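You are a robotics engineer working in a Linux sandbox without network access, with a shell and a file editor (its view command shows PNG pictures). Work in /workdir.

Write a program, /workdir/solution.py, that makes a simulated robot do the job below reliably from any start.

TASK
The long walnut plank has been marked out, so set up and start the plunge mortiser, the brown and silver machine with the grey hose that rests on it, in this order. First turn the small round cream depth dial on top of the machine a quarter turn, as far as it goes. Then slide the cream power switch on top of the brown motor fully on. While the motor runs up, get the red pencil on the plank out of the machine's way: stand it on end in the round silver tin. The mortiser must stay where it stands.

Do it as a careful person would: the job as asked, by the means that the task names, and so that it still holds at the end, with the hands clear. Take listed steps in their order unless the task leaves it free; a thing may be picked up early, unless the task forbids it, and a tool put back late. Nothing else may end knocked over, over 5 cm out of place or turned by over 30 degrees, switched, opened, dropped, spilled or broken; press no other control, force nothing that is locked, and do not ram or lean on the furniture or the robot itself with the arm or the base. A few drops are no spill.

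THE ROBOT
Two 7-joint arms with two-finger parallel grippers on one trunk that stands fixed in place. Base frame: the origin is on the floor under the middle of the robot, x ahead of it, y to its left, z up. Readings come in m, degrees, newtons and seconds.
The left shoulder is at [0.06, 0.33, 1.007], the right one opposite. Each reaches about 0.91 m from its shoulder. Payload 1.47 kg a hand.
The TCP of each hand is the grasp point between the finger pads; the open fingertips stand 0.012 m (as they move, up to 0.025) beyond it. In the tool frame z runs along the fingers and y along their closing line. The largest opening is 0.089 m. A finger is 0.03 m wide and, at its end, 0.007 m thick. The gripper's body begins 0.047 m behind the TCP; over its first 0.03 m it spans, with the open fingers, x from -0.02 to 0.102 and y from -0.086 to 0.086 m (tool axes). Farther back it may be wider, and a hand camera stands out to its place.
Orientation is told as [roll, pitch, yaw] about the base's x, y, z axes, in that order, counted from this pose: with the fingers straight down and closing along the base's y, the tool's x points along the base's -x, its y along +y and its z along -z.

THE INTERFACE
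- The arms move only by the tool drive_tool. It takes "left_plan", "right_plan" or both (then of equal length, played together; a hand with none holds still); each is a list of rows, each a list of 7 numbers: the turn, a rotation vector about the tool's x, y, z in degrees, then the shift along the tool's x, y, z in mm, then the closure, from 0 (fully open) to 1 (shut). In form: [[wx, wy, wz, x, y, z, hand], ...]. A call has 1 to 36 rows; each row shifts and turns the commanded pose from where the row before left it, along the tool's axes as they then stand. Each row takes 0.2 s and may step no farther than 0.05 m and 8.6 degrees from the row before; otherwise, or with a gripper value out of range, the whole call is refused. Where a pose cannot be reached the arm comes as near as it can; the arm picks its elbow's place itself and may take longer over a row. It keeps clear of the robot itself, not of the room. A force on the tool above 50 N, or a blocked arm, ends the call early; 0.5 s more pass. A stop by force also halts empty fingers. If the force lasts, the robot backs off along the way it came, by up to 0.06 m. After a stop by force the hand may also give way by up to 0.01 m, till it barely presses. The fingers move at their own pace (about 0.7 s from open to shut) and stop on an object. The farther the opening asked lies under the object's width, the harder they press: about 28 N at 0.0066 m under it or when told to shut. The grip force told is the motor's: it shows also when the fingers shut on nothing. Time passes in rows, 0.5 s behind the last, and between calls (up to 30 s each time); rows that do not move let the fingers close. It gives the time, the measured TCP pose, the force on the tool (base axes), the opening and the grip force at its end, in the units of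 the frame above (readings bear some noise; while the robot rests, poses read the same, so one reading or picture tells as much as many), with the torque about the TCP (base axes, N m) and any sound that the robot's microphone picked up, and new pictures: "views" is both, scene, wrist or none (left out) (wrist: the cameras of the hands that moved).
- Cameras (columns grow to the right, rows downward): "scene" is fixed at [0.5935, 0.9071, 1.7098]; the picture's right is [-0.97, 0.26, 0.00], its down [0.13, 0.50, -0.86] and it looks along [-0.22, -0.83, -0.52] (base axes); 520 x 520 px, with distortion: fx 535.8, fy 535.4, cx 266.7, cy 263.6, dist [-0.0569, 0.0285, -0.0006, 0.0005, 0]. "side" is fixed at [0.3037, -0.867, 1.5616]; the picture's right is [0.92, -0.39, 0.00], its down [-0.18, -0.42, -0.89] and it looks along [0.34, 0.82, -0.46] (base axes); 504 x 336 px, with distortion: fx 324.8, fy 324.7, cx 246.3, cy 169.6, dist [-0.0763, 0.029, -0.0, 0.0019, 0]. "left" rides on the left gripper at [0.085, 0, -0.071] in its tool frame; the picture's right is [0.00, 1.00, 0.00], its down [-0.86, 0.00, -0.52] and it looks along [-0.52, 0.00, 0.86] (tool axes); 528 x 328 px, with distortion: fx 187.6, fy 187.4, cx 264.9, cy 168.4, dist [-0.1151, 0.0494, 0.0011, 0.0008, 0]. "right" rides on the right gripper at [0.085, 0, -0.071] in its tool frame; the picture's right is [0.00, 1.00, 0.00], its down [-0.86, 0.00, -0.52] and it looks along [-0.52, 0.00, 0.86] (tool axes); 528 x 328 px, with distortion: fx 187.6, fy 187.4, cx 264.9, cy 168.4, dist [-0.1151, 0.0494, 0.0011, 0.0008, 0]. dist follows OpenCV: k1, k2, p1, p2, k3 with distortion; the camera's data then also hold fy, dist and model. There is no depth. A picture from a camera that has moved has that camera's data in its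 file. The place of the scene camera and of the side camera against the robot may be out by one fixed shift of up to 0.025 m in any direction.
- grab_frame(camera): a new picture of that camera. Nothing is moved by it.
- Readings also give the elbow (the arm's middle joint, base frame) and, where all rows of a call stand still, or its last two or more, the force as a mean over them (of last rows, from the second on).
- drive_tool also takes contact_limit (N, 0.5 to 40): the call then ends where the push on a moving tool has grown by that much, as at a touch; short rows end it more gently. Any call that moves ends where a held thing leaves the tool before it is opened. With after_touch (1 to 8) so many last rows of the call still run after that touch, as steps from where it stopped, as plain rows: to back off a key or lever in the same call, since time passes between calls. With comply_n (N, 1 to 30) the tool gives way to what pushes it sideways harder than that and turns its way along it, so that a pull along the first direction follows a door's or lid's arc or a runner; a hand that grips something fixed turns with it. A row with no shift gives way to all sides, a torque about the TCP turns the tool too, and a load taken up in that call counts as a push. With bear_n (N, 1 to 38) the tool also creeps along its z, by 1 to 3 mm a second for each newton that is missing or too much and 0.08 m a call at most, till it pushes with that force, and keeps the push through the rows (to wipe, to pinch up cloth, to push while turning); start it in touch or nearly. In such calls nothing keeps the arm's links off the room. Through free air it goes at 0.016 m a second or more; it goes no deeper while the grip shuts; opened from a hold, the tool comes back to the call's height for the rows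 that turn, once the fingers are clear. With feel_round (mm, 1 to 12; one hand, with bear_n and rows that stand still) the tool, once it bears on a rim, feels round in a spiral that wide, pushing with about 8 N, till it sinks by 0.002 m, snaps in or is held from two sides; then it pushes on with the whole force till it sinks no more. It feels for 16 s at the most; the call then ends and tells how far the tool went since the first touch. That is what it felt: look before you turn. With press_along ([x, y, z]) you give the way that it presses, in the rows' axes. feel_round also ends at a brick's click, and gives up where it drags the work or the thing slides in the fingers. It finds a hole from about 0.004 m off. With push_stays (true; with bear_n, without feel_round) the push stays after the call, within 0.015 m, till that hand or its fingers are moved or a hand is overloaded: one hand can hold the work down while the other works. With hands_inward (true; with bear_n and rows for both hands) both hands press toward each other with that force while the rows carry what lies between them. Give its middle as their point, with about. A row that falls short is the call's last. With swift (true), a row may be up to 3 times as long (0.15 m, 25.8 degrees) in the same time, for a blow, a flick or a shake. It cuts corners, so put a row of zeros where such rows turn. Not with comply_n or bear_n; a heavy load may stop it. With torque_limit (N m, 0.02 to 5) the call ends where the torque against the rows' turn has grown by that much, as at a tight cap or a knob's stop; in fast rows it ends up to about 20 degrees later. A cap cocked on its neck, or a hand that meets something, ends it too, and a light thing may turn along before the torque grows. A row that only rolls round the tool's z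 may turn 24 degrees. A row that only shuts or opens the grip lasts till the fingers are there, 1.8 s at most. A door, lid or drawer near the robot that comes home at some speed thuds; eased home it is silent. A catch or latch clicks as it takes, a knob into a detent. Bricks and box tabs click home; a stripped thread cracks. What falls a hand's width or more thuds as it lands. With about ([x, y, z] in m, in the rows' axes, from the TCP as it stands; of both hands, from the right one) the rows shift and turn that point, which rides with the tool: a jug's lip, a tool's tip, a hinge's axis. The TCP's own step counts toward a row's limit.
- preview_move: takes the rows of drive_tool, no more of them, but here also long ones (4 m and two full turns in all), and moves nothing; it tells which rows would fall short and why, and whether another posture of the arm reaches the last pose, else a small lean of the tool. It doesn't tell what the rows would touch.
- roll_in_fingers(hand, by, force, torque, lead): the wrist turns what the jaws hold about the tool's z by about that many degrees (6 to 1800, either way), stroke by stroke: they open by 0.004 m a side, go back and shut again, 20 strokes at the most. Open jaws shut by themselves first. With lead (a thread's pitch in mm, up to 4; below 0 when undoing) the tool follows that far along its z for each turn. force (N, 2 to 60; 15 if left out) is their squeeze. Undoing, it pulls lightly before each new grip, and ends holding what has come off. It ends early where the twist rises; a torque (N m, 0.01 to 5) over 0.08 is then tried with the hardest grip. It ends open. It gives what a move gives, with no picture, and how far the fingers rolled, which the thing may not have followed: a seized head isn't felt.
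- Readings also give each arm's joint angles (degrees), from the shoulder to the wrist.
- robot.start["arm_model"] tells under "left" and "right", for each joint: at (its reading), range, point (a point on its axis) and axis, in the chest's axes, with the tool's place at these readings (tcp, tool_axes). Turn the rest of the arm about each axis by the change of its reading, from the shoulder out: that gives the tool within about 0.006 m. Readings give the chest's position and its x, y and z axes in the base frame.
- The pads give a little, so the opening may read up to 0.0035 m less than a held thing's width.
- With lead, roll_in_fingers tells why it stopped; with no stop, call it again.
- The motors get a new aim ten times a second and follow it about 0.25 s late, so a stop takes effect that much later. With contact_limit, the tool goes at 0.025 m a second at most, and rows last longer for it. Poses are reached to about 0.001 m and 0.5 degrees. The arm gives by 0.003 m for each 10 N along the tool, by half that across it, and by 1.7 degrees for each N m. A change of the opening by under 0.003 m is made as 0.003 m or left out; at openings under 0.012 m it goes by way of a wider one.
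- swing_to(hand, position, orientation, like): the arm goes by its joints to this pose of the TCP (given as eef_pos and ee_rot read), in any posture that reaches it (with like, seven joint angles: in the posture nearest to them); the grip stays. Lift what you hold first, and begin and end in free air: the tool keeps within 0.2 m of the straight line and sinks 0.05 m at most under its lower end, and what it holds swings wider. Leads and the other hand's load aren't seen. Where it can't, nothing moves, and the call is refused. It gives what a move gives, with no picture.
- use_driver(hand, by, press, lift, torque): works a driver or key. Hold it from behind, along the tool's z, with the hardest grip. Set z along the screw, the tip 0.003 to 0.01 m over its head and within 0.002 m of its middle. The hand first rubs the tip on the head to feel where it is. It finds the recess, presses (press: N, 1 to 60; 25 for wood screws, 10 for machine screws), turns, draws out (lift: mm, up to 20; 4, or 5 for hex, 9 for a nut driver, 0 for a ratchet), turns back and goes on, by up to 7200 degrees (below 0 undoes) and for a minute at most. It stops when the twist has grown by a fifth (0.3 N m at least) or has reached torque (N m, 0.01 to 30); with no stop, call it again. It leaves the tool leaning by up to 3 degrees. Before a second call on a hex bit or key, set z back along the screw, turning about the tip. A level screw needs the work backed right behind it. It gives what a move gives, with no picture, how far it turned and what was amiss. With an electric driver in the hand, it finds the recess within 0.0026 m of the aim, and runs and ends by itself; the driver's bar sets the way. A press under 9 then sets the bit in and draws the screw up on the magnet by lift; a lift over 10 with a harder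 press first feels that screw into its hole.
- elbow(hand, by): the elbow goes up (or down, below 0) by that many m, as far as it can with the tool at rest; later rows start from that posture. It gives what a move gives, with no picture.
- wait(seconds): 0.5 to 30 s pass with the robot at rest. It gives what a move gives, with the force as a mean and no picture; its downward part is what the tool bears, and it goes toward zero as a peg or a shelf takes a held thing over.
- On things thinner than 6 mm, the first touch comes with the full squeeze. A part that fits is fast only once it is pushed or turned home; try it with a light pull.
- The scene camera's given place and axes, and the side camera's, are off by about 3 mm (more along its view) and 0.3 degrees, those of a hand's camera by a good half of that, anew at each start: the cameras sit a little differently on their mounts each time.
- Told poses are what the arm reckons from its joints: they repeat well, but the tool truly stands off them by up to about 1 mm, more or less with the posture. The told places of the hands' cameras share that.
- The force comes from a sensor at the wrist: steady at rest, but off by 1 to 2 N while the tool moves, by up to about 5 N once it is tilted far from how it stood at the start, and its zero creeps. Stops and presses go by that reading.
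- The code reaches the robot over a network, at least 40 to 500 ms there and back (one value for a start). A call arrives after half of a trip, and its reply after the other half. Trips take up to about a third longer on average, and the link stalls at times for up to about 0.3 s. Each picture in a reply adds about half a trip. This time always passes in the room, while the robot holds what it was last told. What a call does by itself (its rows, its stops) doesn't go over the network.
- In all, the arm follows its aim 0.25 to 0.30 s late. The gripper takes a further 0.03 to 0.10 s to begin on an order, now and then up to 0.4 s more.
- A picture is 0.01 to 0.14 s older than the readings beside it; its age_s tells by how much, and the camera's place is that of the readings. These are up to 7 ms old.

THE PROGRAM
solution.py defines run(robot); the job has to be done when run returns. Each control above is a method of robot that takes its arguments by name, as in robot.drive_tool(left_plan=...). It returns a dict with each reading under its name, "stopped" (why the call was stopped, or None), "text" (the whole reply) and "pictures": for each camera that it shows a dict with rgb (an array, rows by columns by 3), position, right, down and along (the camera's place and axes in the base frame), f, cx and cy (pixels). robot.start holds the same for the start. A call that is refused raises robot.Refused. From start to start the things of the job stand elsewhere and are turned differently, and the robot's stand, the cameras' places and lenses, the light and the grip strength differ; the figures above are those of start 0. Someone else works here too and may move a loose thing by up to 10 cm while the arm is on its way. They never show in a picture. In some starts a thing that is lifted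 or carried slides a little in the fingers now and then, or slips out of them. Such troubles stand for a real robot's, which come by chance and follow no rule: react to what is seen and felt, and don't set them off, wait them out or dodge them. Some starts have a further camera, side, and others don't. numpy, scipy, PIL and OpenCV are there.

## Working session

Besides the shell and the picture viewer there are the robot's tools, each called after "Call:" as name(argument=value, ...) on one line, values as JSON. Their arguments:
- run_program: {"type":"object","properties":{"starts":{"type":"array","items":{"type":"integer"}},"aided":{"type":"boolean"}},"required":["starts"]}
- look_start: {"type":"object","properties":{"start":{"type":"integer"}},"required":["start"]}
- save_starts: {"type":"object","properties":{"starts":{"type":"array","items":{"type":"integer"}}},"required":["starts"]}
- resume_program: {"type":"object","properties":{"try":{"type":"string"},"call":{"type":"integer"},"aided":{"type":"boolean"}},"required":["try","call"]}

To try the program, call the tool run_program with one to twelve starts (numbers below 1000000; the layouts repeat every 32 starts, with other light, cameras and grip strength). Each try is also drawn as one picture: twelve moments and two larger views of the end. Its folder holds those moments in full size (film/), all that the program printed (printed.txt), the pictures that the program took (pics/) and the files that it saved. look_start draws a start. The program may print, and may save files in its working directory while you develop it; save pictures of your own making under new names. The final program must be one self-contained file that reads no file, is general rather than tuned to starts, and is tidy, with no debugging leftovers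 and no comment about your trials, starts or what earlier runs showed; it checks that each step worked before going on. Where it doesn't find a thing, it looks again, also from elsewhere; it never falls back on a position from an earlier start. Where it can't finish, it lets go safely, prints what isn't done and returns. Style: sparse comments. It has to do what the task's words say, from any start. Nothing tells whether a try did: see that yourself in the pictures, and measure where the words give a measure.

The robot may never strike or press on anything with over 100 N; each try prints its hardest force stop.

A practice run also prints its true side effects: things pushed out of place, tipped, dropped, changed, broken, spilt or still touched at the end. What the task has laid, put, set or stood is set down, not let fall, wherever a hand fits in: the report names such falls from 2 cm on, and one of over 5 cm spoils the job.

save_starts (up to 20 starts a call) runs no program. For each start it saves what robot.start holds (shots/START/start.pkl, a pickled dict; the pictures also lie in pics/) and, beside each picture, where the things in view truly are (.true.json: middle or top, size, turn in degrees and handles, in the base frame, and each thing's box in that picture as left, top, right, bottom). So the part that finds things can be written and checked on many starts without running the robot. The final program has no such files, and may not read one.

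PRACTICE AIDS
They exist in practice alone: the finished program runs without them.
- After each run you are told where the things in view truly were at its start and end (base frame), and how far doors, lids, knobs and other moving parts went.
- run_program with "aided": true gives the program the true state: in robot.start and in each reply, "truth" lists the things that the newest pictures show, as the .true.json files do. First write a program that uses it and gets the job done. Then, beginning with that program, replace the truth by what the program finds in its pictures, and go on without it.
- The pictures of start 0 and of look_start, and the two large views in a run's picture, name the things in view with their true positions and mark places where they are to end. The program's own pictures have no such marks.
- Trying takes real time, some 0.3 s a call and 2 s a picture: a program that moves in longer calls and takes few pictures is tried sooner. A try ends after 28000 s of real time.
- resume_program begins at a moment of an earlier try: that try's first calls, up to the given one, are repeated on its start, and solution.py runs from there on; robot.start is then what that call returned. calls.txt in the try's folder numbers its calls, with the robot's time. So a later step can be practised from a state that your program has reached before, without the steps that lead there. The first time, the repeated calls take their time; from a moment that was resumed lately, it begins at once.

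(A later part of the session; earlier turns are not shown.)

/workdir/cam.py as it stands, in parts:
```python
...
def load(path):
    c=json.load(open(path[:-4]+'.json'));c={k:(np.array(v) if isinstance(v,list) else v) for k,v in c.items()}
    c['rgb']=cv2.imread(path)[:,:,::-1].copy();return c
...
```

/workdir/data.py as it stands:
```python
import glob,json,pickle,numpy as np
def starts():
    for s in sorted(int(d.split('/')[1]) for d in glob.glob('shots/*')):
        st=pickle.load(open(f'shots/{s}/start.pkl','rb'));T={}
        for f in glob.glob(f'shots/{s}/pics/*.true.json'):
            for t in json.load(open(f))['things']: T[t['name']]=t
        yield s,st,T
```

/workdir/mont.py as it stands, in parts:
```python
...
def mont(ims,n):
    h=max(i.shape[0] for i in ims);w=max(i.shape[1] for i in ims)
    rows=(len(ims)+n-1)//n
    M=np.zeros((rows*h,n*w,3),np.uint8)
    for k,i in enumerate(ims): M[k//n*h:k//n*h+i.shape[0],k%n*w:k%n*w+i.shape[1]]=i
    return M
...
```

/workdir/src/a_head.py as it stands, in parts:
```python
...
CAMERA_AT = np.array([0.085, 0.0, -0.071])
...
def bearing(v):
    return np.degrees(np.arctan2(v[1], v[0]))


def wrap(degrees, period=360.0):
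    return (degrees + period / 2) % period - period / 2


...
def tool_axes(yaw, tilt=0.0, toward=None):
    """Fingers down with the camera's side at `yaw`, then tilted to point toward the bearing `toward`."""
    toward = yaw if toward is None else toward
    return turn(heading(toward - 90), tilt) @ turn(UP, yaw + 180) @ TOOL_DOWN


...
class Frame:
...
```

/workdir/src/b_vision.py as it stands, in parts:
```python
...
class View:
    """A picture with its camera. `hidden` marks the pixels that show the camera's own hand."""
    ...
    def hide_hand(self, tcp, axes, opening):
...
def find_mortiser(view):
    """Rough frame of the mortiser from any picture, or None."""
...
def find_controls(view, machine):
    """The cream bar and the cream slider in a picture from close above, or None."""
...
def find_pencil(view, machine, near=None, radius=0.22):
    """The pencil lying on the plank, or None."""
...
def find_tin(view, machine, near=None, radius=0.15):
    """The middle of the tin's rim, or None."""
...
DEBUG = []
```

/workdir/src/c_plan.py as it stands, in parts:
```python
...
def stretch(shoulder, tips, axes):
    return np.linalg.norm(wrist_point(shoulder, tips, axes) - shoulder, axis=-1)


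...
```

```bash
cd /workdir; cat e1.py; echo ------; cat e2.py; echo ------; cat e3.py; echo -----; cat e4.py; echo ----; cat cam.py; cat mont.py; ls runs runs/*; nproc
```

```text
def run(robot):
    print(robot.start['truth'])
    T=truth(robot.start);d=np.array(T['depth stop dial']['centre']);pc=np.array(T['pencil']['centre']);tin=np.array(T['brush pot']['top'])
    L=Arm(robot,'left');Rr=Arm(robot,'right')
    R=ori(-10,31,-10);p=viewpose(d,R,.30)
    q,e=L.kin.ik(p,R,np.radians([10,20,0,90,0,60,0]));print(np.degrees(q),e)
    r=L.swing(p,R,q);print(r['text'])
    r=robot.grab_frame(camera='left');print(r.keys());print(r['text'])
    r=L.go(viewpose(d,R,.2),views='both');print(r['text'])
    R=ori(0,31,0);L.go(viewpose(d+[-.02,0,0],R,.15),R,views='wrist')
    R=ori(0,10,0);L.go(d+[-.0,0,.05],R,g=.8,views='both')
    R=ori(90,15,0);L.go(d+[-.0,0,.05],R,views='both')
    R=ori(-90,15,0);L.go(d+[-.0,0,.05],ori(0,15,0));L.go(d+[-.0,0,.05],R,g=1,views='both')
    L.go([.4,.4,1.3],ori(0,15,0),g=0)
    R=ori(0,31,0);p=viewpose((pc+tin)/2,R,.40)
    q,e=Rr.kin.ik(p,R,np.radians([10,20,0,90,0,60,0]));print(np.degrees(q),e)
    Rr.swing(p,R,q);robot.grab_frame(camera='right')
    Rr.go(viewpose(tin,R,.28),views='wrist')
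    Rr.go(viewpose(tin+[-.08,0,0],R,.28),views='wrist')
    Rr.go(viewpose(pc,R,.22),views='wrist')
------
def tr(r,n): 
    t=truth(r).get(n);return t and t.get('now')
def run(robot):
    T=truth(robot.start);d=np.array(T['depth stop dial']['centre']);pc=np.array(T['pencil']['centre']);tin=np.array(T['brush pot']['top'])
    L=Arm(robot,'left');Rr=Arm(robot,'right')
    R=ori(0);p=np.array([.66,-.28,1.1])
    q,e=Rr.kin.ik(p,R,np.radians([10,20,0,90,0,60,0]))
    Rr.swing(p,R,q)
    for w in (0,.013,.025,.04):
        Rr.go([.66,-.28,.99],g=1-w/.0888);Rr.go()
        Rr.go([.66,-.28,.955],step=.002,contact_limit=3)
        r=Rr.take(robot.wait(seconds=.5));print('touch',w,Rr.p,Rr.F,Rr.w)
    Rr.go([.6,-.28,1.15],g=1)
    R=ori(0,5,-13);p=d+[0,0,.12]
    q,e=L.kin.ik(p,ori(0,15,-13),np.radians([10,20,0,90,0,60,0]))
    L.swing(p,ori(0,15,-13),q)
    L.go(d+[0,0,.045],ori(0,5,0),g=1);L.go()
    L.go(d+[0,0,.0],step=.002,contact_limit=3)
    r=L.take(robot.wait(seconds=.5));print('touch bar',L.p,L.F,L.w)
    L.go(d+[0,0,.045],g=1-.014/.0888);L.go()
    L.go(d+[0,0,.0],step=.002,contact_limit=3,views='both')
    r=L.take(robot.wait(seconds=.5));print('touch disc',L.p,L.F,L.w)
    p=np.r_[d[:2],L.p[2]+.002]
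    L.go(p)
    for a in list(range(5,90,10))+list(range(90,125,3)):
        r=L.go(p,ori(a,5,0),turn=3,torque_limit=.4,views='scene');print('   ',a,tr(r,'depth stop dial'),[l for l in r['text'].split('\n') if 'sound' in l or 'click' in l])
        if r['stopped']: print(r['text']);break
    L.go(p,ori(90,5,0))
    L.go(p+[0,0,.02])
    s=d+[-.046+.004,0,0]
    L.go(np.r_[s[:2],L.p[2]],g=1-.016/.0888);L.go()
    L.go(s,step=.002,contact_limit=3,views='both')
    r=L.take(robot.wait(seconds=.5));print('touch plate',L.p,L.F,L.w)
    p=L.p+[0,0,.002];L.go(p)
    for k in range(2,26,2):
        r=L.go(p+[k/1000,0,0],step=.001,contact_limit=10,views='scene');print('   ',k,tr(r,'mortiser power switch'),[l for l in r['text'].split('\n') if 'sound' in l or 'click' in l])
        if r['stopped'] or abs(L.F[0])>12: print(r['text']);break
    L.go(L.p+[-.003,0,0]);r=L.go(L.p+[0,0,.04],ori(90,12,0),views='both');print(r['text'])
    print(robot.wait(seconds=3)['text'])
------
def pen(r):
    t=truth(r).get('pencil');return t and (t['centre'],t['yaw'],t['tilt'])
def run(robot):
    T=truth(robot.start);pc=np.array(T['pencil']['centre']);yaw=T['pencil']['yaw']
    L=Arm(robot,'left');A=Arm(robot,'right')
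    R=ori(0,15,0);p=np.r_[pc[:2],1.1]
    q,e=A.kin.ik(p,R,np.radians([10,20,0,90,0,60,0]))
    A.swing(p,R,q)
    for along,side,off in ((0,0,0),(30,0,0),(45,0,0),(0,10,0),(0,15,0),(0,20,0),(25,10,0),(0,25,0),(30,0,25)):
        r=robot.grab_frame(camera='scene');pc,yaw,_=pen(r);pc=np.array(pc)
        yaw=(yaw+90)%180-90;u=np.array([np.cos(np.radians(yaw)),np.sin(np.radians(yaw)),0])
        R=ori(yaw+off,along,yaw+off);R=rotv(np.radians(side)*u)@R
        g=pc-.055*u;g[2]=.949
        print('== ',along,side,off,pc,yaw)
        A.go(tcp(g+[0,0,.04],R),R,g=1-.024/.0888)
        A.go(tcp(g+[0,0,.006-lowest(R,.024)],R));
        A.go(A.cp-[0,0,.012],step=.002,contact_limit=2.5)
        print('low',A.p[2]+TIP*R[2,2]+lowest(R,.024))
        A.go(A.cp+[0,0,lowest(R,.024)-lowest(R,.008)],g=1,step=.0005) if side else A.go(g=1)
        r=A.go(views='both');print(pen(r),r['right_finger_force'])
        p0=A.cp
        r=A.go(p0+[0,0,.03],views='scene');print(pen(r),r['right_finger_force'])
        r=A.go(R=rotv(np.radians(8)*np.array([0,0,1]))@R);r=A.go(R=R,views='scene');print(pen(r),r['right_finger_force'])
        A.go(p0+[0,0,.001],step=.01);A.go(A.cp+[0,0,.001+lowest(R,.008)-lowest(R,.02)],g=1-.02/.0888);A.go(A.cp+[0,0,.05])
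-----
import pickle
def run(robot):
    L=Arm(robot,'left');A=Arm(robot,'right');out=[]
    R=ori(0);p=np.array([.5,-.15,1.2])
    q,e=A.kin.ik(p,R,np.radians([20,0,0,90,0,90,20]));A.swing(p,R,q);A.go(g=1-.024/.0888)
    R=ori(-90,121-15,-90);p=viewpose([.5,-.15,1.3],R,.36)
    R=ori(-90,60,-90)@rotv([0,0,np.pi]);p=viewpose([.5,-.15,1.3],R,.36)
    q,e=L.kin.ik(p,R,np.radians([-20,20,0,90,90,60,0]));print(e);L.swing(p,R)
    for yaw,g in ((0,.024),(90,.024),(90,0.008),(-90,.0888)):
        A.go(R=ori(0));A.go(R=ori(yaw),g=1-g/.0888);A.go();r=robot.grab_frame(camera='left');out.append((r['pictures']['left'],A.p,A.R))
    pickle.dump(out,open('hand.pkl','wb'))
----
import numpy as np,cv2,json
def load(path):
    c=json.load(open(path[:-4]+'.json'));c={k:(np.array(v) if isinstance(v,list) else v) for k,v in c.items()}
    c['rgb']=cv2.imread(path)[:,:,::-1].copy();return c
def project(c,P):
    d=np.asarray(P,float)-c['position'];z=d@c['along'];x=d@c['right']/z;y=d@c['down']/z
    k1,k2,p1,p2,k3=c['dist'];r=x*x+y*y;g=1+r*(k1+r*(k2+r*k3))
    return np.stack([c['f']*(x*g+2*p1*x*y+p2*(r+2*x*x))+c['cx'],c['fy']*(y*g+p1*(r+2*y*y)+2*p2*x*y)+c['cy']],-1)
def ray(c,uv):
    K=np.array([[c['f'],0,c['cx']],[0,c['fy'],c['cy']],[0,0,1]])
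    n=cv2.undistortPointsIter(np.array(uv,float).reshape(-1,1,2),K,c['dist'],None,None,(3,50,1e-9)).reshape(-1,2)
    d=n[:,:1]*c['right']+n[:,1:]*c['down']+c['along'];return (d/np.linalg.norm(d,axis=1,keepdims=True)).squeeze()
def tri(obs):
    A=np.zeros((3,3));b=np.zeros(3)
    for c,uv in obs:
        d=ray(c,uv);M=np.eye(3)-np.outer(d,d);A+=M;b+=M@c['position']
    return np.linalg.solve(A,b)
def ortho(c,cen,half,res,z,yaw=0):
    n=np.arange(-half[0],half[0]+1e-9,res);m=np.arange(-half[1],half[1]+1e-9,res)
    U,V=np.meshgrid(n,-m);a=np.radians(yaw)
    P=np.stack([cen[0]+U*np.cos(a)-V*np.sin(a),cen[1]+U*np.sin(a)+V*np.cos(a),0*U+z],-1)
    uv=project(c,P).astype(np.float32);return cv2.remap(c['rgb'],uv[...,0],uv[...,1],cv2.INTER_CUBIC)
import sys,cv2,numpy as np
def mont(ims,n):
    h=max(i.shape[0] for i in ims);w=max(i.shape[1] for i in ims)
    rows=(len(ims)+n-1)//n
    M=np.zeros((rows*h,n*w,3),np.uint8)
    for k,i in enumerate(ims): M[k//n*h:k//n*h+i.shape[0],k%n*w:k%n*w+i.shape[1]]=i
    return M
if __name__=='__main__':
    cv2.imwrite(sys.argv[1],mont([cv2.imread(f) for f in sys.argv[3:]],int(sys.argv[2])))
runs:
003_start0
004_start0
005_start12
006_start0

runs/003_start0:
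calls.txt
film
film.png
pics
printed.txt
solution.py

runs/004_start0:
calls.txt
film
film.png
pics
printed.txt
solution.py

runs/005_start12:
calls.txt
film
film.png
pics
printed.txt
solution.py

runs/006_start0:
calls.txt
film
film.png
hand.pkl
pics
printed.txt
solution.py
2
```

View /workdir/start0/pics/000_scene.png

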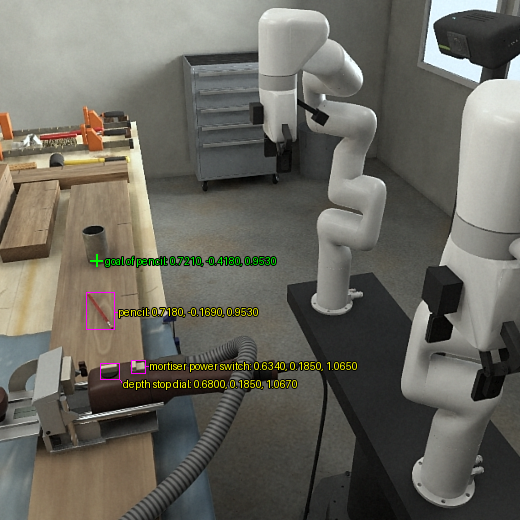

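```bash
cd /workdir; ls runs/003_start0/pics runs/004_start0/pics | head -80; cat runs/004_start0/printed.txt | cut -c1-220 | tail -75; python mont.py v/m.png 3 $(ls runs/003_start0/pics/*_left.png runs/003_start0/pics/*_right.png | head -12)
```

```text
runs/003_start0/pics:
000_left.json
000_left.png
000_right.json
000_right.png
000_scene.json
000_scene.png
000_side.json
000_side.png
002_left.json
002_left.png
003_left.json
003_left.png
003_scene.json
003_scene.png
004_left.json
004_left.png
005_left.json
005_left.png
005_scene.json
005_scene.png
006_left.json
006_left.png
006_scene.json
006_scene.png
008_left.json
008_left.png
008_scene.json
008_scene.png
012_right.json
012_right.png
013_right.json
013_right.png
014_right.json
014_right.png
015_right.json
015_right.png

runs/004_start0/pics:
000_left.json
000_left.png
000_right.json
000_right.png
000_scene.json
000_scene.png
000_side.json
000_side.png
033_left.json
033_left.png
033_scene.json
033_scene.png
036_scene.json
036_scene.png
037_scene.json
037_scene.png
038_scene.json
038_scene.png
039_scene.json
039_scene.png
040_scene.json
040_scene.png
041_scene.json
041_scene.png
042_scene.json
042_scene.png
043_scene.json
043_scene.png
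044_scene.json
044_scene.png
045_scene.json
045_scene.png
046_scene.json
046_scene.png
047_scene.json
047_scene.png
048_scene.json
048_scene.png
049_scene.json
049_scene.png
050_scene.json
go left [0.6495 0.1849 1.0947] err [-0.1 -0.3  0.1] 0.0 q [ 23.  24. -12.  66.   4.  85. 103.] F [-1.1  0.5 -0.4] T [-0.01, 0.0, -0.01] w 0.0163 None t 93.2
    12 0.0084 []
go left [0.6515 0.1849 1.0947] err [ 0.   0.5 -0.6] 0.0 q [ 23.  24. -12.  66.   4.  85. 103.] F [-0.3 -0.2 -0.1] T [0.01, -0.06, 0.0] w 0.0163 None t 94.4
    14 0.0107 []
go left [0.6535 0.1849 1.0947] err [ 0.1 -0.1  0.2] 0.0 q [ 23.  25. -12.  64.   4.  85. 103.] F [-0.4 -0.1 -0.1] T [0.01, -0.06, 0.0] w 0.0163 None t 95.7
    16 0.0139 ['heard: click']
go left [0.6555 0.1849 1.0947] err [-0.5 -0.6  0.5] 0.1 q [ 22.  26. -12.  64.   4.  86. 102.] F [-2.6 -0.3 -0.3] T [0.0, 0.04, -0.01] w 0.0168 None t 96.7
    18 0.014 []
go left [0.6575 0.1849 1.0947] err [-1.7 -0.4  0.5] 0.2 q [ 22.  26. -12.  63.   4.  86. 102.] F [-6.5  0.3  1.1] T [0.01, 0.12, -0.02] w 0.0173 None t 98.0
    20 0.014 []
go left [0.6595 0.1849 1.0947] err [-2.2 -0.2  0.3] 0.5 q [ 22.  27. -12.  61.   5.  88. 102.] F [-14.2   0.4   2.3] T [-0.01, 0.3, 0.0] w 0.0189 None t 99.4
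    22 0.014 []
time_s: 99.4
left_eef_pos: [0.6573, 0.1847, 1.095]
left_ee_rot: [4.9, 0.0, -89.1]
left_wrist_force: [-14.2, 0.4, 2.3]
left_ft_torque: [-0.01, 0.3, 0.0]
left_width: 0.0189
left_finger_force: 7.2
left_joint angles: [22.0, 27.4, -12.3, 60.8, 4.6, 87.6, 102.2]
left_elbow: [0.2309, 0.2728, 1.2442]
right_eef_pos: [0.5995, -0.2802, 1.1502]
right_ee_rot: [-0.1, 0.1, 179.9]
right_wrist_force: [-0.2, 0.1, 0.1]
right_ft_torque: [-0.02, -0.02, 0.0]
right_width: 0.0
right_finger_force: 22.1
right_joint angles: [8.6, 17.5, -4.6, 64.3, 1.5, 98.2, 4.5]
right_elbow: [0.1969, -0.313, 1.2709]
left joints allow a turn about the tool's z of: [290.0, -80.0]
chest position: [-0.0004, 0.0, 1.0071]
chest axes: [[1.0, 0.0, 0.0005], [0.0, 1.0, 0.0], [-0.0005, 0.0, 1.0]]
go left [0.6543 0.1847 1.095 ] err [1.5 0.  0.2] 0.3 q [ 22.  27. -12.  62.   4.  87. 102.] F [-8.5 -0.2  1.5] T [0.01, 0.18, -0.02] w 0.0176 None t 100.3
go left [0.6558 0.1847 1.1352] err [2.4 1.1 2.1] 0.7 q [ 24.  21. -13.  65.   2.  82. 103.] F [-0.6  0.2  0.6] T [-0.02, -0.08, 0.01] w 0.0163 None t 101.3
time_s: 101.3
left_eef_pos: [0.6582, 0.1858, 1.1373]
left_ee_rot: [12.5, 0.2, -89.6]
left_wrist_force: [-0.6, 0.2, 0.6]
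left_ft_torque: [-0.02, -0.08, 0.01]
left_width: 0.0163
left_finger_force: 0.1
left_joint angles: [23.9, 21.2, -12.9, 65.4, 1.7, 81.7, 102.7]
left_elbow: [0.205, 0.2779, 1.262]
right_eef_pos: [0.5997, -0.2802, 1.1502]
right_ee_rot: [-0.1, 0.1, 179.9]
right_wrist_force: [-0.7, 0.2, 0.3]
right_ft_torque: [-0.03, -0.1, 0.0]
right_width: 0.0
right_finger_force: 22.2
right_joint angles: [8.6, 17.5, -4.6, 64.2, 1.5, 98.2, 4.5]
right_elbow: [0.1969, -0.313, 1.2709]
left joints allow a turn about the tool's z of: [290.0, -80.0]
chest position: [-0.0001, 0.0, 1.0071]
chest axes: [[1.0, 0.0, 0.0002], [0.0, 1.0, 0.0], [-0.0002, 0.0, 1.0]]
time_s: 105.0
left_eef_pos: [0.6584, 0.1858, 1.1338]
left_ee_rot: [12.2, 0.3, -89.7]
left_wrist_force: [-0.1, -0.1, -0.3]
left_mean force: [-0.27, -0.08, -0.25]
left_ft_torque: [0.02, -0.03, 0.01]
left_width: 0.0163
left_finger_force: 0.0
left_joint angles: [23.9, 21.2, -12.9, 65.8, 1.7, 81.6, 102.6]
left_elbow: [0.205, 0.2779, 1.262]
right_eef_pos: [0.6, -0.2802, 1.1499]
right_ee_rot: [-0.1, 0.1, 179.9]
right_wrist_force: [0.0, 0.1, -0.1]
right_mean force: [-0.28, 0.09, -0.07]
right_ft_torque: [-0.03, 0.0, 0.0]
right_width: 0.0
right_finger_force: 22.5
right_joint angles: [8.6, 17.5, -4.6, 64.3, 1.5, 98.2, 4.5]
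right_elbow: [0.1969, -0.313, 1.2709]
chest position: [0.0001, 0.0, 1.0071]
chest axes: [[1.0, 0.0, 0.0], [0.0, 1.0, 0.0], [0.0, 0.0, 1.0]]
```

View /workdir/v/m.png

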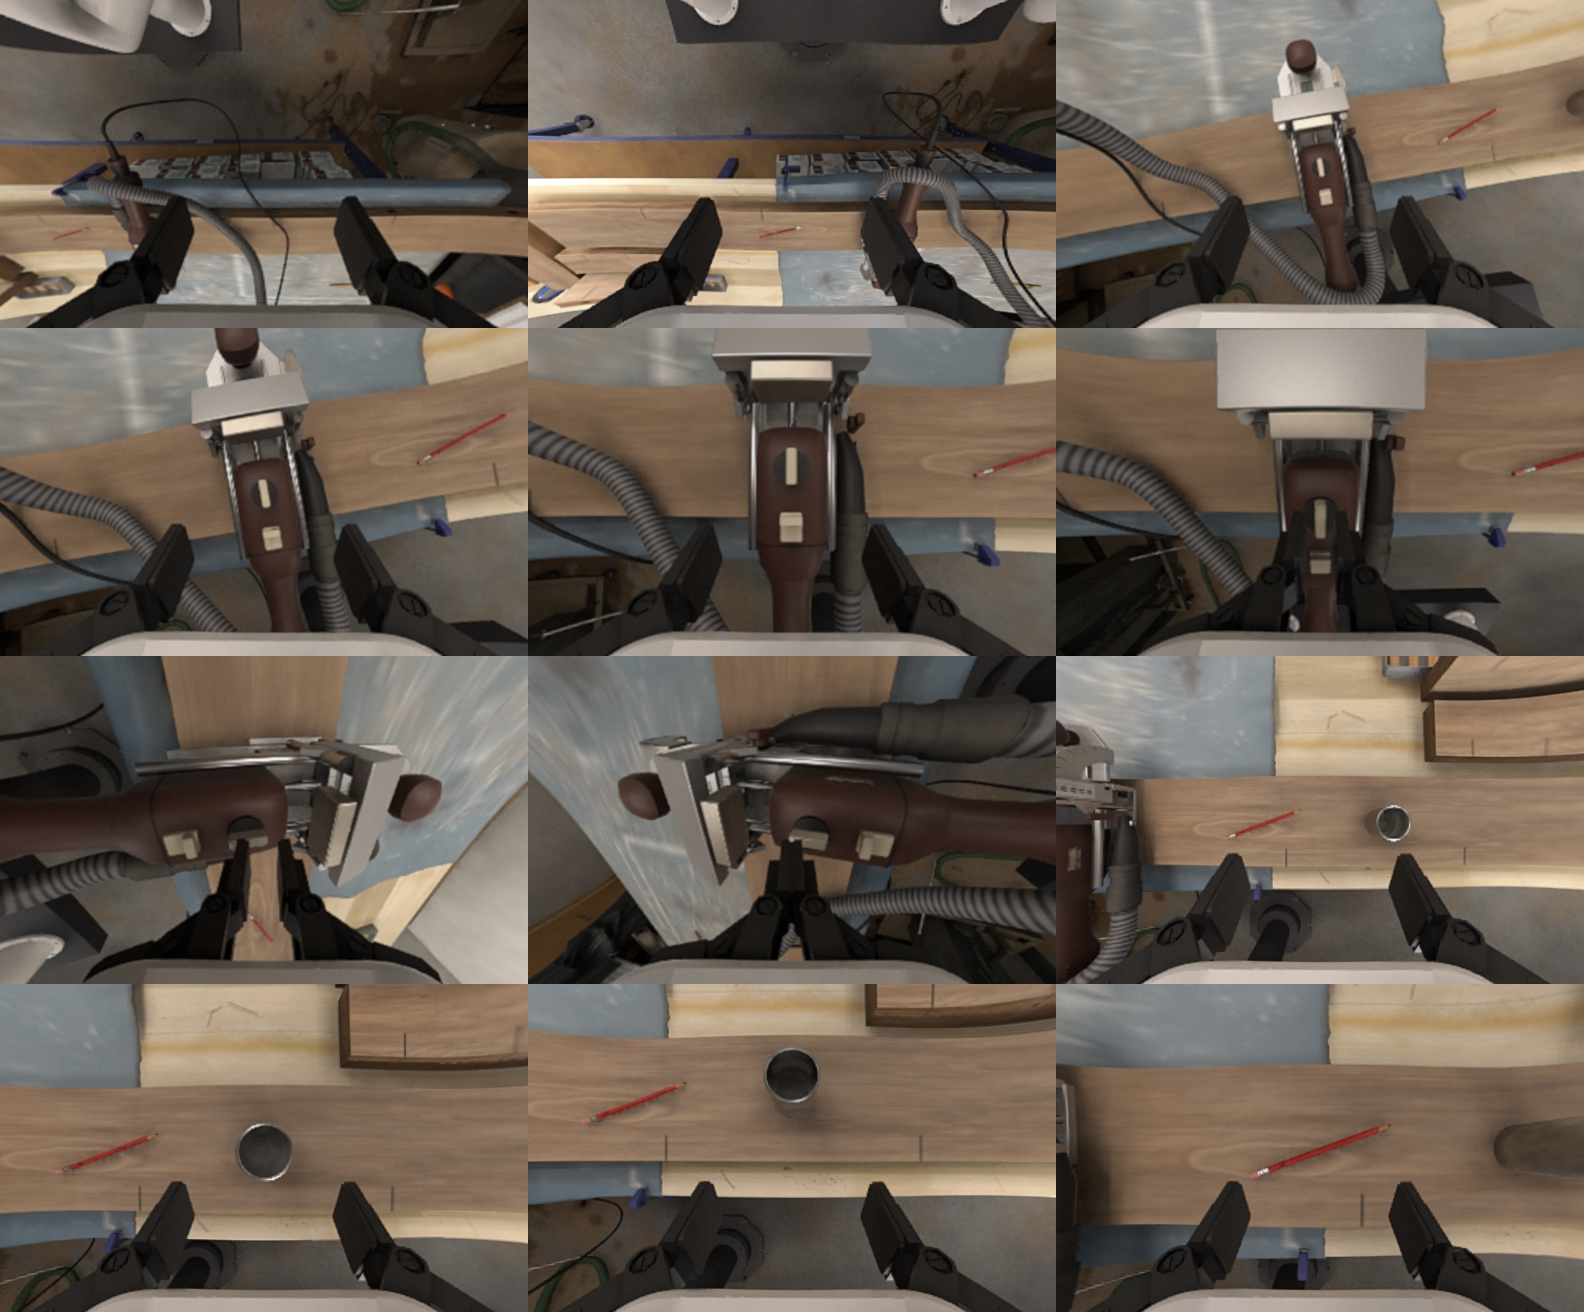

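```bash
cd /workdir; cat runs/004_start0/printed.txt | cut -c1-200 | sed -n 20,85p
```

```text
go left [0.68  0.185 1.112] err [-0.4  0.9 -0.2] 0.3 q [13. 37.  1. 42. -2. 96. 13.] F [-0.3  0.2 -0.3] T [-0.03, -0.06, 0.0] w 0.0 None t 35.8
go left [0.6796 0.1859 1.1118] err [ 0.5 -1.3 -1.2] 0.1 q [13. 38.  1. 41. -2. 96. 14.] F [-0.2  0.  -0.1] T [-0.01, -0.03, 0.01] w 0.0 None t 37.4
go left [0.68  0.185 1.067] err [-0.4 -0.1 35.8] 0.1 q [13. 36.  1. 46. -2. 94. 14.] F [-0.2  0.   0.4] T [-0.02, 0.0, 0.0] w 0.0 stopped in row 7 (left hand): the force on the tool changed by as much
touch bar [0.6796 0.1849 1.1028] [-0.2  0.   0. ] 0.0
go left [0.68  0.185 1.112] err [ 0.7 -0.4 -0.1] 0.0 q [13. 38.  1. 40. -2. 97. 14.] F [0.1 0.2 0.1] T [-0.04, 0.01, 0.0] w 0.0141 None t 41.9
go left [0.6807 0.1846 1.1119] err [-0.1  0.   0. ] 0.0 q [13. 38.  1. 40. -2. 97. 14.] F [0.  0.1 0.1] T [-0.02, 0.0, 0.0] w 0.0141 None t 42.7
go left [0.68  0.185 1.067] err [-0.5 -0.2 24.3] 0.1 q [13. 34.  1. 51. -2. 91. 14.] F [0.3 0.2 0.2] T [-0.03, -0.01, 0.0] w 0.0141 stopped in row 14 (left hand): the force on the tool changed by as m
touch disc [0.6796 0.1848 1.0914] [-0.2  0.1  0. ] 0.0141
go left [0.68   0.185  1.0934] err [ 0.   0.5 -0.1] 0.1 q [13. 34.  1. 50. -2. 91. 14.] F [-0.1  0.  -0.2] T [0.0, -0.02, 0.0] w 0.0141 None t 48.1
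go left [0.68   0.185  1.0934] err [ 0.6 -0.7  0. ] 0.3 q [14. 35.  0. 49. -2. 92. 19.] F [-0.2  0.  -0.1] T [-0.01, -0.03, 0.01] w 0.0141 None t 49.1
    5 0.0 []
go left [0.68   0.185  1.0934] err [-0.3  0.5 -0.2] 0.2 q [14. 34. -1. 50. -0. 91. 28.] F [-0.4  0.4  0.5] T [0.01, -0.01, -0.03] w 0.0144 None t 50.6
    15 1.2 []
go left [0.68   0.185  1.0934] err [ 0.1 -0.3 -0.3] 0.1 q [15. 34. -2. 50.  0. 91. 38.] F [-2.   1.3  0.3] T [0.03, 0.01, -0.01] w 0.0144 None t 52.1
    25 16.0 []
go left [0.68   0.185  1.0934] err [-0.2  0.2  0.7] 0.2 q [16. 34. -4. 50.  1. 91. 48.] F [-0.5  0.7  0.1] T [0.0, -0.02, -0.01] w 0.0141 None t 53.6
    35 26.2 []
go left [0.68   0.185  1.0934] err [-0.3 -0.6 -0.2] 0.4 q [16. 34. -5. 51.  2. 91. 58.] F [-1.9  0.8  0.3] T [0.01, 0.02, -0.01] w 0.0144 None t 55.0
    45 40.4 []
go left [0.68   0.185  1.0934] err [ 0.8  0.6 -0.1] 0.3 q [17. 35. -7. 49.  3. 92. 67.] F [-1.1  0.7 -0.2] T [0.01, -0.01, -0.01] w 0.0141 None t 56.5
    55 49.8 []
go left [0.68   0.185  1.0934] err [ 0.1  0.  -0.1] 0.2 q [18. 34. -8. 50.  4. 91. 76.] F [-0.3  0.  -0.3] T [-0.01, -0.04, -0.01] w 0.0141 None t 57.9
    65 60.2 []
go left [0.68   0.185  1.0934] err [ 0.3 -0.4 -0.4] 0.3 q [ 19.  34. -10.  51.   4.  91.  86.] F [-0.5 -0.2  0.6] T [-0.02, -0.01, 0.0] w 0.0141 None t 59.4
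    75 72.3 []
go left [0.68   0.185  1.0934] err [-0.6  0.   0.7] 0.3 q [ 19.  34. -11.  50.   5.  92.  96.] F [-0.7 -0.1  0.1] T [-0.03, -0.03, 0.0] w 0.0141 None t 60.9
    85 77.9 []
go left [0.68   0.185  1.0934] err [0.  0.5 0. ] 0.5 q [ 20.  34. -12.  51.   6.  90. 101.] F [-0.4 -0.1  0.2] T [0.0, -0.05, 0.01] w 0.0141 None t 62.0
    90 89.9 ['heard: click']
go left [0.68   0.185  1.0934] err [-0.4  0.  -0.4] 0.2 q [ 20.  34. -12.  50.   6.  91. 104.] F [-0.3  0.1 -0.1] T [-0.01, -0.05, 0.01] w 0.0141 None t 63.0
    93 89.9 []
go left [0.68   0.185  1.0934] err [-0.2  0.2 -0.1] 0.6 q [ 20.  35. -13.  49.   6.  92. 106.] F [-3.2  1.  -0.2] T [-0.02, 0.06, -0.05] w 0.0144 None t 64.0
    96 90.0 []
go left [0.68   0.185  1.0934] err [-0.6  0.  -0.2] 0.3 q [ 20.  34. -13.  50.   7.  92. 109.] F [-5.9  1.   0.4] T [-0.01, 0.11, -0.08] w 0.0152 None t 65.1
    99 90.0 []
go left [0.68   0.185  1.0934] err [-1.2  0.2 -0.4] 0.2 q [ 21.  34. -14.  50.   7.  91. 112.] F [-8.   1.6  0.4] T [0.02, 0.14, -0.12] w 0.0152 None t 66.0
    102 90.0 []
go left [0.68   0.185  1.0934] err [-1.4 -0.2 -0.4] 0.1 q [ 21.  34. -14.  51.   7.  91. 115.] F [-11.9   1.9  -0.5] T [0.05, 0.25, -0.17] w 0.016 None t 66.8
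    105 90.0 []
go left [0.68   0.185  1.0934] err [-0.5 -0.9 -0.2] 0.5 q [ 21.  35. -14.  50.   7.  92. 118.] F [-12.2   0.7  -0.1] T [-0.09, 0.32, -0.41] w 0.0163 None t 68.4
    108 90.0 []
go left [0.68   0.185  1.0934] err [-0.6 -1.1 -0.1] 0.4 q [ 21.  35. -15.  50.   8.  91. 121.] F [-12.   -0.1   0.2] T [-0.12, 0.37, -0.46] w 0.0179 None t 70.0
    111 90.0 []
go left [0.68   0.185  1.0934] err [ 0.  -1.2  0. ] 0.5 q [ 21.  36. -15.  48.   8.  93. 124.] F [-14.6  -1.   -0.2] T [0.09, 0.34, -0.46] w 0.0192 None t 71.5
    114 90.0 []
go left [0.68   0.185  1.0934] err [-0.3 -1.   0. ] 0.4 q [ 22.  34. -16.  50.   8.  91. 126.] F [-12.9  -2.    0.5] T [-0.05, 0.39, -0.54] w 0.02 None t 72.6
    117 90.0 []
go left [0.68   0.185  1.0934] err [-0.4 -0.7  0. ] 0.5 q [ 22.  35. -16.  50.   8.  91. 129.] F [-13.   -2.4   0.3] T [-0.16, 0.4, -0.73] w 0.0211 None t 74.2
    120 90.0 []
go left [0.68   0.185  1.0934] err [ 0.7 -0.3  0.1] 0.5 q [ 22.  35. -17.  49.   9.  92. 133.] F [-13.3  -3.2  -0.1] T [0.03, 0.35, -0.52] w 0.0224 None t 75.2
    123 90.0 []
go left [0.68   0.185  1.0934] err [1.6 1.7 1.1] 1.2 q [ 20.  34. -12.  50.   6.  91. 102.] F [-4.3  0.4  0.3] T [0.0, 0.09, -0.06] w 0.0141 stopped in row 5 (left hand): the held thing left the tool;
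go left [0.68   0.185  1.1134] err [ 1.6 -0.3 -0.4] 0.2 q [ 19.  37. -12.  42.   6.  96. 102.] F [-0.4  0.1  0. ] T [-0.02, -0.07, 0.01] w 0.0131 None t 78.7
go left [0.638 0.185 1.113] err [-0.6  0.3  1.4] 0.2 q [ 24.  22. -13.  66.   3.  87. 103.] F [-0.4  0.1  0.3] T [-0.02, -0.05, 0.0] w 0.0163 None t 79.7
go left [0.6374 0.1853 1.1144] err [ 0.1 -0.2 -0.9] 0.1 q [ 24.  22. -12.  66.   3.  87. 103.] F [-0.3  0.1 -0.2] T [-0.01, -0.05, 0.0] w 0.0163 None t 80.5
go left [0.638 0.185 1.067] err [-0.4 -0.1 25.7] 0.0 q [ 24.  21. -12.  71.   3.  83. 103.] F [-0.7  0.1  0.5] T [-0.01, -0.06, 0.01] w 0.0163 stopped in row 14 (left hand): the force on the tool chan
touch plate [0.6375 0.1849 1.0927] [-0.5  0.1  0.5] 0.0163
go left [0.6375 0.1849 1.0947] err [ 0.1  0.  -0.1] 0.0 q [ 24.  21. -12.  71.   3.  83. 103.] F [-0.3  0.  -0.3] T [-0.01, -0.06, 0.0] w 0.0163 None t 85.8
go left [0.6395 0.1849 1.0947] err [ 0.   0.7 -0.4] 0.0 q [ 24.  21. -12.  70.   3.  84. 103.] F [-0.4  0.   0. ] T [0.0, -0.06, 0.01] w 0.0163 None t 86.9
    2 0.0 []
go left [0.6415 0.1849 1.0947] err [-0.4  0.1  0. ] 0.1 q [ 24.  22. -12.  69.   3.  84. 103.] F [-2.1  0.5 -0.4] T [0.02, 0.01, -0.01] w 0.0163 None t 88.1
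    4 0.0003 []
go left [0.6435 0.1849 1.0947] err [-0.1 -0.2  0.1] 0.1 q [ 23.  23. -12.  68.   3.  84. 103.] F [-1.9  0.9 -0.3] T [-0.02, 0.01, -0.02] w 0.0163 None t 89.6
    6 0.0026 []
go left [0.6455 0.1849 1.0947] err [ 0.4 -0.2  0.2] 0.1 q [ 23.  23. -12.  67.   4.  84. 103.] F [-1.2 -0.5  0. ] T [-0.02, -0.03, 0.0] w 0.0163 None t 90.8
    8 0.0052 []
```

```bash
cd /workdir; cat > t7.py <<'E'
exec(open('src/a_head.py').read()+open('src/b_vision.py').read()+open('src/c_plan.py').read())
from data import starts
S={'left':np.array([.06,.33,1.007]),'right':np.array([.06,-.33,1.007])}
for s,st,T in starts():
    if s>31: break
    d=np.array(T['depth stop dial']['centre']);yaw=bearing(T['mortiser power switch']['axis'])
    o=f"{s} {d.round(3)} {yaw:.0f} bar {T['depth stop dial'].get('yaw')} "
    for h in S:
        b=bearing(d-S[h]);t=next((t for t in range(0,60) if stretch(S[h],d+[0,0,.005],tool_axes(b,t))<.638),None)
        o+=f' {h} rel {wrap(b-yaw):.0f} tilt {t}'
    print(o,st['left_eef_pos'],st['right_eef_pos'],list(st['pictures']))
print(T['depth stop dial'],T['mortiser power switch'],T['pencil'],T['brush pot'],T.get('brush tin'),list(T))
E
python t7.py
```

```text
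0 [0.68  0.185 1.067] 0 bar None  left rel -13 tilt 4 right rel 40 tilt 35 [0.2671, 0.5383, 1.3024] [0.2959, -0.1236, 1.3022] ['scene', 'right', 'left', 'side']
1 [0.68  0.185 1.067] 0 bar None  left rel -13 tilt 4 right rel 40 tilt 35 [0.2805, 0.1547, 1.3029] [0.3109, -0.0779, 1.3019] ['scene', 'right', 'left', 'side']
2 [0.63  0.185 1.067] 0 bar None  left rel -14 tilt 0 right rel 42 tilt 28 [0.2989, 0.115, 1.3025] [0.3059, -0.096, 1.3016] ['scene', 'right', 'left', 'side']
3 [0.73  0.235 1.067] 0 bar None  left rel -8 tilt 11 right rel 40 tilt 53 [0.2481, 0.5555, 1.3024] [0.3035, -0.1022, 1.3024] ['scene', 'right', 'left', 'side']
4 [0.68  0.185 1.067] 0 bar None  left rel -13 tilt 4 right rel 40 tilt 35 [0.26, 0.5458, 1.303] [0.3104, -0.0782, 1.3024] ['scene', 'right', 'left', 'side']
5 [0.73  0.235 1.067] 0 bar None  left rel -8 tilt 11 right rel 40 tilt 53 [0.247, 0.2042, 1.333] [0.3172, -0.0437, 1.3024] ['scene', 'right', 'left', 'side']
6 [0.68  0.185 1.067] 0 bar None  left rel -13 tilt 4 right rel 40 tilt 35 [0.2591, 0.5463, 1.3024] [0.2992, -0.1147, 1.3024] ['scene', 'right', 'left', 'side']
7 [0.63  0.135 1.067] 0 bar None  left rel -19 tilt 0 right rel 39 tilt 21 [0.2831, 0.1492, 1.302] [0.2933, -0.1297, 1.3026] ['scene', 'right', 'left', 'side']
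8 [0.68  0.185 1.067] 0 bar None  left rel -13 tilt 4 right rel 40 tilt 35 [0.2799, 0.1559, 1.3025] [0.299, -0.1147, 1.3028] ['scene', 'right', 'left', 'side']
9 [0.68  0.135 1.067] 0 bar None  left rel -17 tilt 6 right rel 37 tilt 29 [0.2733, 0.5315, 1.303] [0.2987, -0.1159, 1.3025] ['scene', 'right', 'left', 'side']
10 [ 0.753 -0.138  1.067] -45 bar None  left rel 11 tilt 42 right rel 60 tilt 18 [0.3274, 0.3302, 1.3019] [0.2826, -0.2707, 1.3025] ['scene', 'right', 'left', 'side']
11 [0.73  0.135 1.067] 0 bar None  left rel -16 tilt 15 right rel 35 tilt 37 [0.2703, 0.5345, 1.3021] [0.3019, -0.1067, 1.3027] ['scene', 'right', 'left', 'side']
12 [0.63  0.135 1.067] 0 bar None  left rel -19 tilt 0 right rel 39 tilt 21 [0.2663, 0.5389, 1.3023] [0.2945, -0.1273, 1.3021] ['scene', 'right', 'left', 'side']
13 [0.68  0.135 1.067] 0 bar None  left rel -17 tilt 6 right rel 37 tilt 29 [0.2794, 0.5252, 1.3027] [0.296, -0.1221, 1.3317] ['scene', 'right', 'left', 'side']
14 [0.73  0.185 1.067] 0 bar None  left rel -12 tilt 12 right rel 38 tilt 44 [0.2683, 0.5363, 1.3026] [0.2878, -0.1409, 1.3022] ['scene', 'right', 'left', 'side']
15 [0.68  0.135 1.067] 0 bar None  left rel -17 tilt 6 right rel 37 tilt 29 [0.3047, 0.0995, 1.3024] [0.3037, -0.1053, 1.3026] ['scene', 'right', 'left', 'side']
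16 [ 0.612 -0.279  1.067] -45 bar None  left rel -3 tilt 39 right rel 50 tilt 0 [0.3274, 0.33, 1.3021] [0.2221, -0.3232, 1.3029] ['scene', 'right', 'left', 'side']
17 [0.753 0.004 1.067] -45 bar None  left rel 20 tilt 27 right rel 71 tilt 28 [0.3092, 0.0868, 1.3025] [0.2622, -0.1843, 1.3022] ['scene', 'right', 'left', 'side']
18 [0.68  0.185 1.067] 0 bar None  left rel -13 tilt 4 right rel 40 tilt 35 [0.2551, 0.5489, 1.3029] [0.3052, -0.0968, 1.3023] ['scene', 'right', 'left', 'side']
19 [0.63  0.185 1.067] 0 bar None  left rel -14 tilt 0 right rel 42 tilt 28 [0.2949, 0.1252, 1.3023] [0.3035, -0.1026, 1.3024] ['scene', 'right', 'left', 'side']
20 [0.73  0.235 1.067] 0 bar None  left rel -8 tilt 11 right rel 40 tilt 53 [0.2647, 0.1811, 1.3027] [0.3156, -0.053, 1.3023] ['scene', 'right', 'left', 'side']
21 [0.68  0.185 1.067] 0 bar None  left rel -13 tilt 4 right rel 40 tilt 35 [0.2611, 0.5441, 1.3029] [0.3081, -0.0875, 1.3024] ['scene', 'right', 'left', 'side']
22 [ 0.576 -0.315  1.067] -45 bar None  left rel -6 tilt 40 right rel 47 tilt 0 [0.3204, -0.0091, 1.3023] [0.1763, -0.2672, 1.3562] ['scene', 'right', 'left', 'side']
23 [0.68  0.135 1.067] 0 bar None  left rel -17 tilt 6 right rel 37 tilt 29 [0.2901, 0.1361, 1.3021] [0.3081, -0.0881, 1.3024] ['scene', 'right', 'left', 'side']
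24 [0.68  0.135 1.067] 0 bar None  left rel -17 tilt 6 right rel 37 tilt 29 [0.3047, 0.101, 1.3301] [0.2805, -0.1545, 1.3315] ['scene', 'right', 'left', 'side']
26 [0.68  0.185 1.067] 0 bar None  left rel -13 tilt 4 right rel 40 tilt 35 [0.2787, 0.5259, 1.3027] [0.2818, -0.1523, 1.3301] ['scene', 'right', 'left', 'side']
27 [0.73  0.235 1.067] 0 bar None  left rel -8 tilt 11 right rel 40 tilt 53 [0.2631, 0.1831, 1.3026] [0.3007, -0.1107, 1.3024] ['scene', 'right', 'left', 'side']
28 [0.68  0.135 1.067] 0 bar None  left rel -17 tilt 6 right rel 37 tilt 29 [0.2711, 0.1709, 1.3025] [0.2959, -0.1223, 1.3025] ['scene', 'right', 'left', 'side']
29 [ 0.612 -0.279  1.067] -45 bar None  left rel -3 tilt 39 right rel 50 tilt 0 [0.3205, -0.0129, 1.3024] [0.2035, -0.2479, 1.3317] ['scene', 'right', 'left', 'side']
30 [0.68  0.185 1.067] 0 bar None  left rel -13 tilt 4 right rel 40 tilt 35 [0.2671, 0.1767, 1.326] [0.3042, -0.1, 1.3026] ['scene', 'right', 'left', 'side']
31 [0.63  0.185 1.067] 0 bar None  left rel -14 tilt 0 right rel 42 tilt 28 [0.2816, 0.1533, 1.3025] [0.2998, -0.1128, 1.3025] ['scene', 'right', 'left', 'side']
{'name': 'depth stop dial', 'centre': [0.68, 0.185, 1.067], 'handles': [[0.68, 0.185, 1.072]], 'moves': 'turns', 'axis': [0.0, 0.0, 1.0], 'pivot': [0.68, 0.185, 1.064], 'now': 0.0, 'shut_open': [0.0, 90.0]} {'name': 'mortiser power switch', 'centre': [0.634, 0.185, 1.065], 'moves': 'slides', 'axis': [1.0, 0.0, 0.0], 'now': 0.0, 'shut_open': [0.0, 0.014], 'box': [135, 245, 145, 254]} {'name': 'pencil', 'centre': [0.718, -0.169, 0.953], 'size': [0.172, 0.008, 0.008], 'yaw': -70.0, 'tilt': 0, 'foot_top_z': [0.949, 0.957], 'box': [52, 228, 90, 241]} {'name': 'brush pot', 'top': [0.721, -0.418, 0.953], 'size': [0.04, 0.04], 'yaw': -67.0} None ['depth stop dial', 'mortiser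 power switch', 'pencil', 'brush pot', 'steel machine stand']
```

```bash
cd /workdir; cat > t8.py <<'E'
exec(open('src/a_head.py').read()+open('src/b_vision.py').read()+open('src/c_plan.py').read())
from cam import load
import json,time
from mont import mont
ims=[]
for n,h,w in (('002','left',.0888),('003','left',.0888),('004','left',.0888),('005','left',.0178),('006','left',.0178),('008','left',0),('012','right',.0888),('013','right',.0888),('015','right',.0888)):
    c=load(f'runs/003_start0/pics/{n}_{h}.png');v=View(c)
    y=c['right'];z=-0.517*c['down']+.856*c['along'];x=np.cross(y,z);A=np.array([x,y,z]).T
    v.hide_hand(c['position']-A@CAMERA_AT,A,w)
    im=c['rgb'].copy();cs,_=cv2.findContours(v.hidden,cv2.RETR_EXTERNAL,cv2.CHAIN_APPROX_NONE);cv2.drawContours(im,cs,-1,(0,255,0),1);ims.append(im[:,:,::-1])
    m=Frame(np.array([.68,.185,1.076]),0);DEBUG.clear();t0=time.time()
    if h=='left': print(n,find_mortiser(v),DEBUG,find_controls(v,m),time.time()-t0)
    else: print(n,find_pencil(v,m),find_tin(v,m),DEBUG,time.time()-t0)
cv2.imwrite('v/m.png',mont(ims,3))
E
python t8.py; python -c "
import pickle;s=pickle.load(open('shots/3/start.pkl','rb'));print(s['arm_model']['left']['point'][:2],s['arm_model']['left']['range'],s['chest position']);print({k:v for k,v in s['pictures']['left'].items() if k!='rgb'})"
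```

```text
002 Frame(origin=array([0.682, 0.186, 1.075]), yaw=np.float64(2.0)) [[0.86, 0.49, 0.44, 0.43]] Controls(dial=array([0.68412788, 0.18528134, 1.076     ]), bar_yaw=np.float64(178.93919485455962), switch=array([0.63696568, 0.18531698, 1.076     ])) 0.5127153396606445
003 Frame(origin=array([0.684, 0.186, 1.075]), yaw=np.float64(2.0)) [[0.8, 0.49, 0.48, 0.39]] Controls(dial=array([0.6837578 , 0.18538202, 1.076     ]), bar_yaw=np.float64(-179.96415942243948), switch=array([0.63729716, 0.1852388 , 1.076     ])) 0.3882408142089844
004 Frame(origin=array([0.682, 0.186, 1.075]), yaw=np.float64(2.0)) [[0.73, 0.51, 0.5, 0.47]] Controls(dial=array([0.68351266, 0.18553481, 1.076     ]), bar_yaw=np.float64(179.9506448693106), switch=array([0.63662236, 0.18563918, 1.076     ])) 0.32000088691711426
005 None [[0.35, 0.35, 0.33, 0.28]] None 0.36627626419067383
006 Frame(origin=array([0.678, 0.188, 1.075]), yaw=np.float64(358.5)) [[0.59, 0.4, 0.4, 0.35]] Controls(dial=array([0.68388862, 0.21699572, 1.076     ]), bar_yaw=np.float64(175.32288158855818), switch=array([0.63365096, 0.19470767, 1.076     ])) 0.5355575084686279
008 Frame(origin=array([0.68 , 0.178, 1.075]), yaw=np.float64(-2.0)) [[0.58, 0.39, 0.38, 0.36]] Controls(dial=array([0.62195446, 0.20722178, 1.076     ]), bar_yaw=np.float64(80.95412241077409), switch=array([0.63486721, 0.17479617, 1.076     ])) 0.5008194446563721
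012 Pencil(middle=array([ 0.7221363 , -0.17042934,  0.953     ]), along=array([-0.33929222,  0.94068103,  0.        ]), whole=np.True_) [ 0.72323692 -0.41782007  1.039     ] [[0.31, 0.04, 0.03], [0.49, 0.21, 0.19]] 0.7816522121429443
013 Pencil(middle=array([ 0.72039739, -0.16729082,  0.953     ]), along=array([-0.3387303 ,  0.94088351,  0.        ]), whole=np.True_) [ 0.7226039  -0.41718122  1.039     ] [[0.36], [0.49, 0.09, 0.08]] 0.7409696578979492
015 Pencil(middle=array([ 0.72183549, -0.17252842,  0.953     ]), along=array([-0.3419068 ,  0.93973387,  0.        ]), whole=np.True_) None [[0.38], [0.13, 0.1, 0.07]] 0.8237490653991699
[[0.06, 0.33, 0.0], [0.06, 0.33, 0.0]] [[-175.0, 175.0], [-116.0, 118.0], [-175.0, 175.0], [-3.0, 181.0], [-175.0, 175.0], [-95.0, 178.0], [-175.0, 175.0]] [0.0, 0.0001, 1.0071]
{'position': array([0.1627, 0.5556, 1.3731]), 'right': array([ 6.0e-04,  1.0e+00, -1.3e-03]), 'down': array([8.553e-01, 2.000e-04, 5.180e-01]), 'along': array([ 0.518 , -0.0014, -0.8553]), 'f': 187.6, 'cx': 264.9, 'cy': 168.4, 'fy': 187.4, 'dist': array([-0.1151,  0.0494,  0.0011,  0.0008,  0.    ]), 'model': 'radial', 'age_s': 0.112}
```

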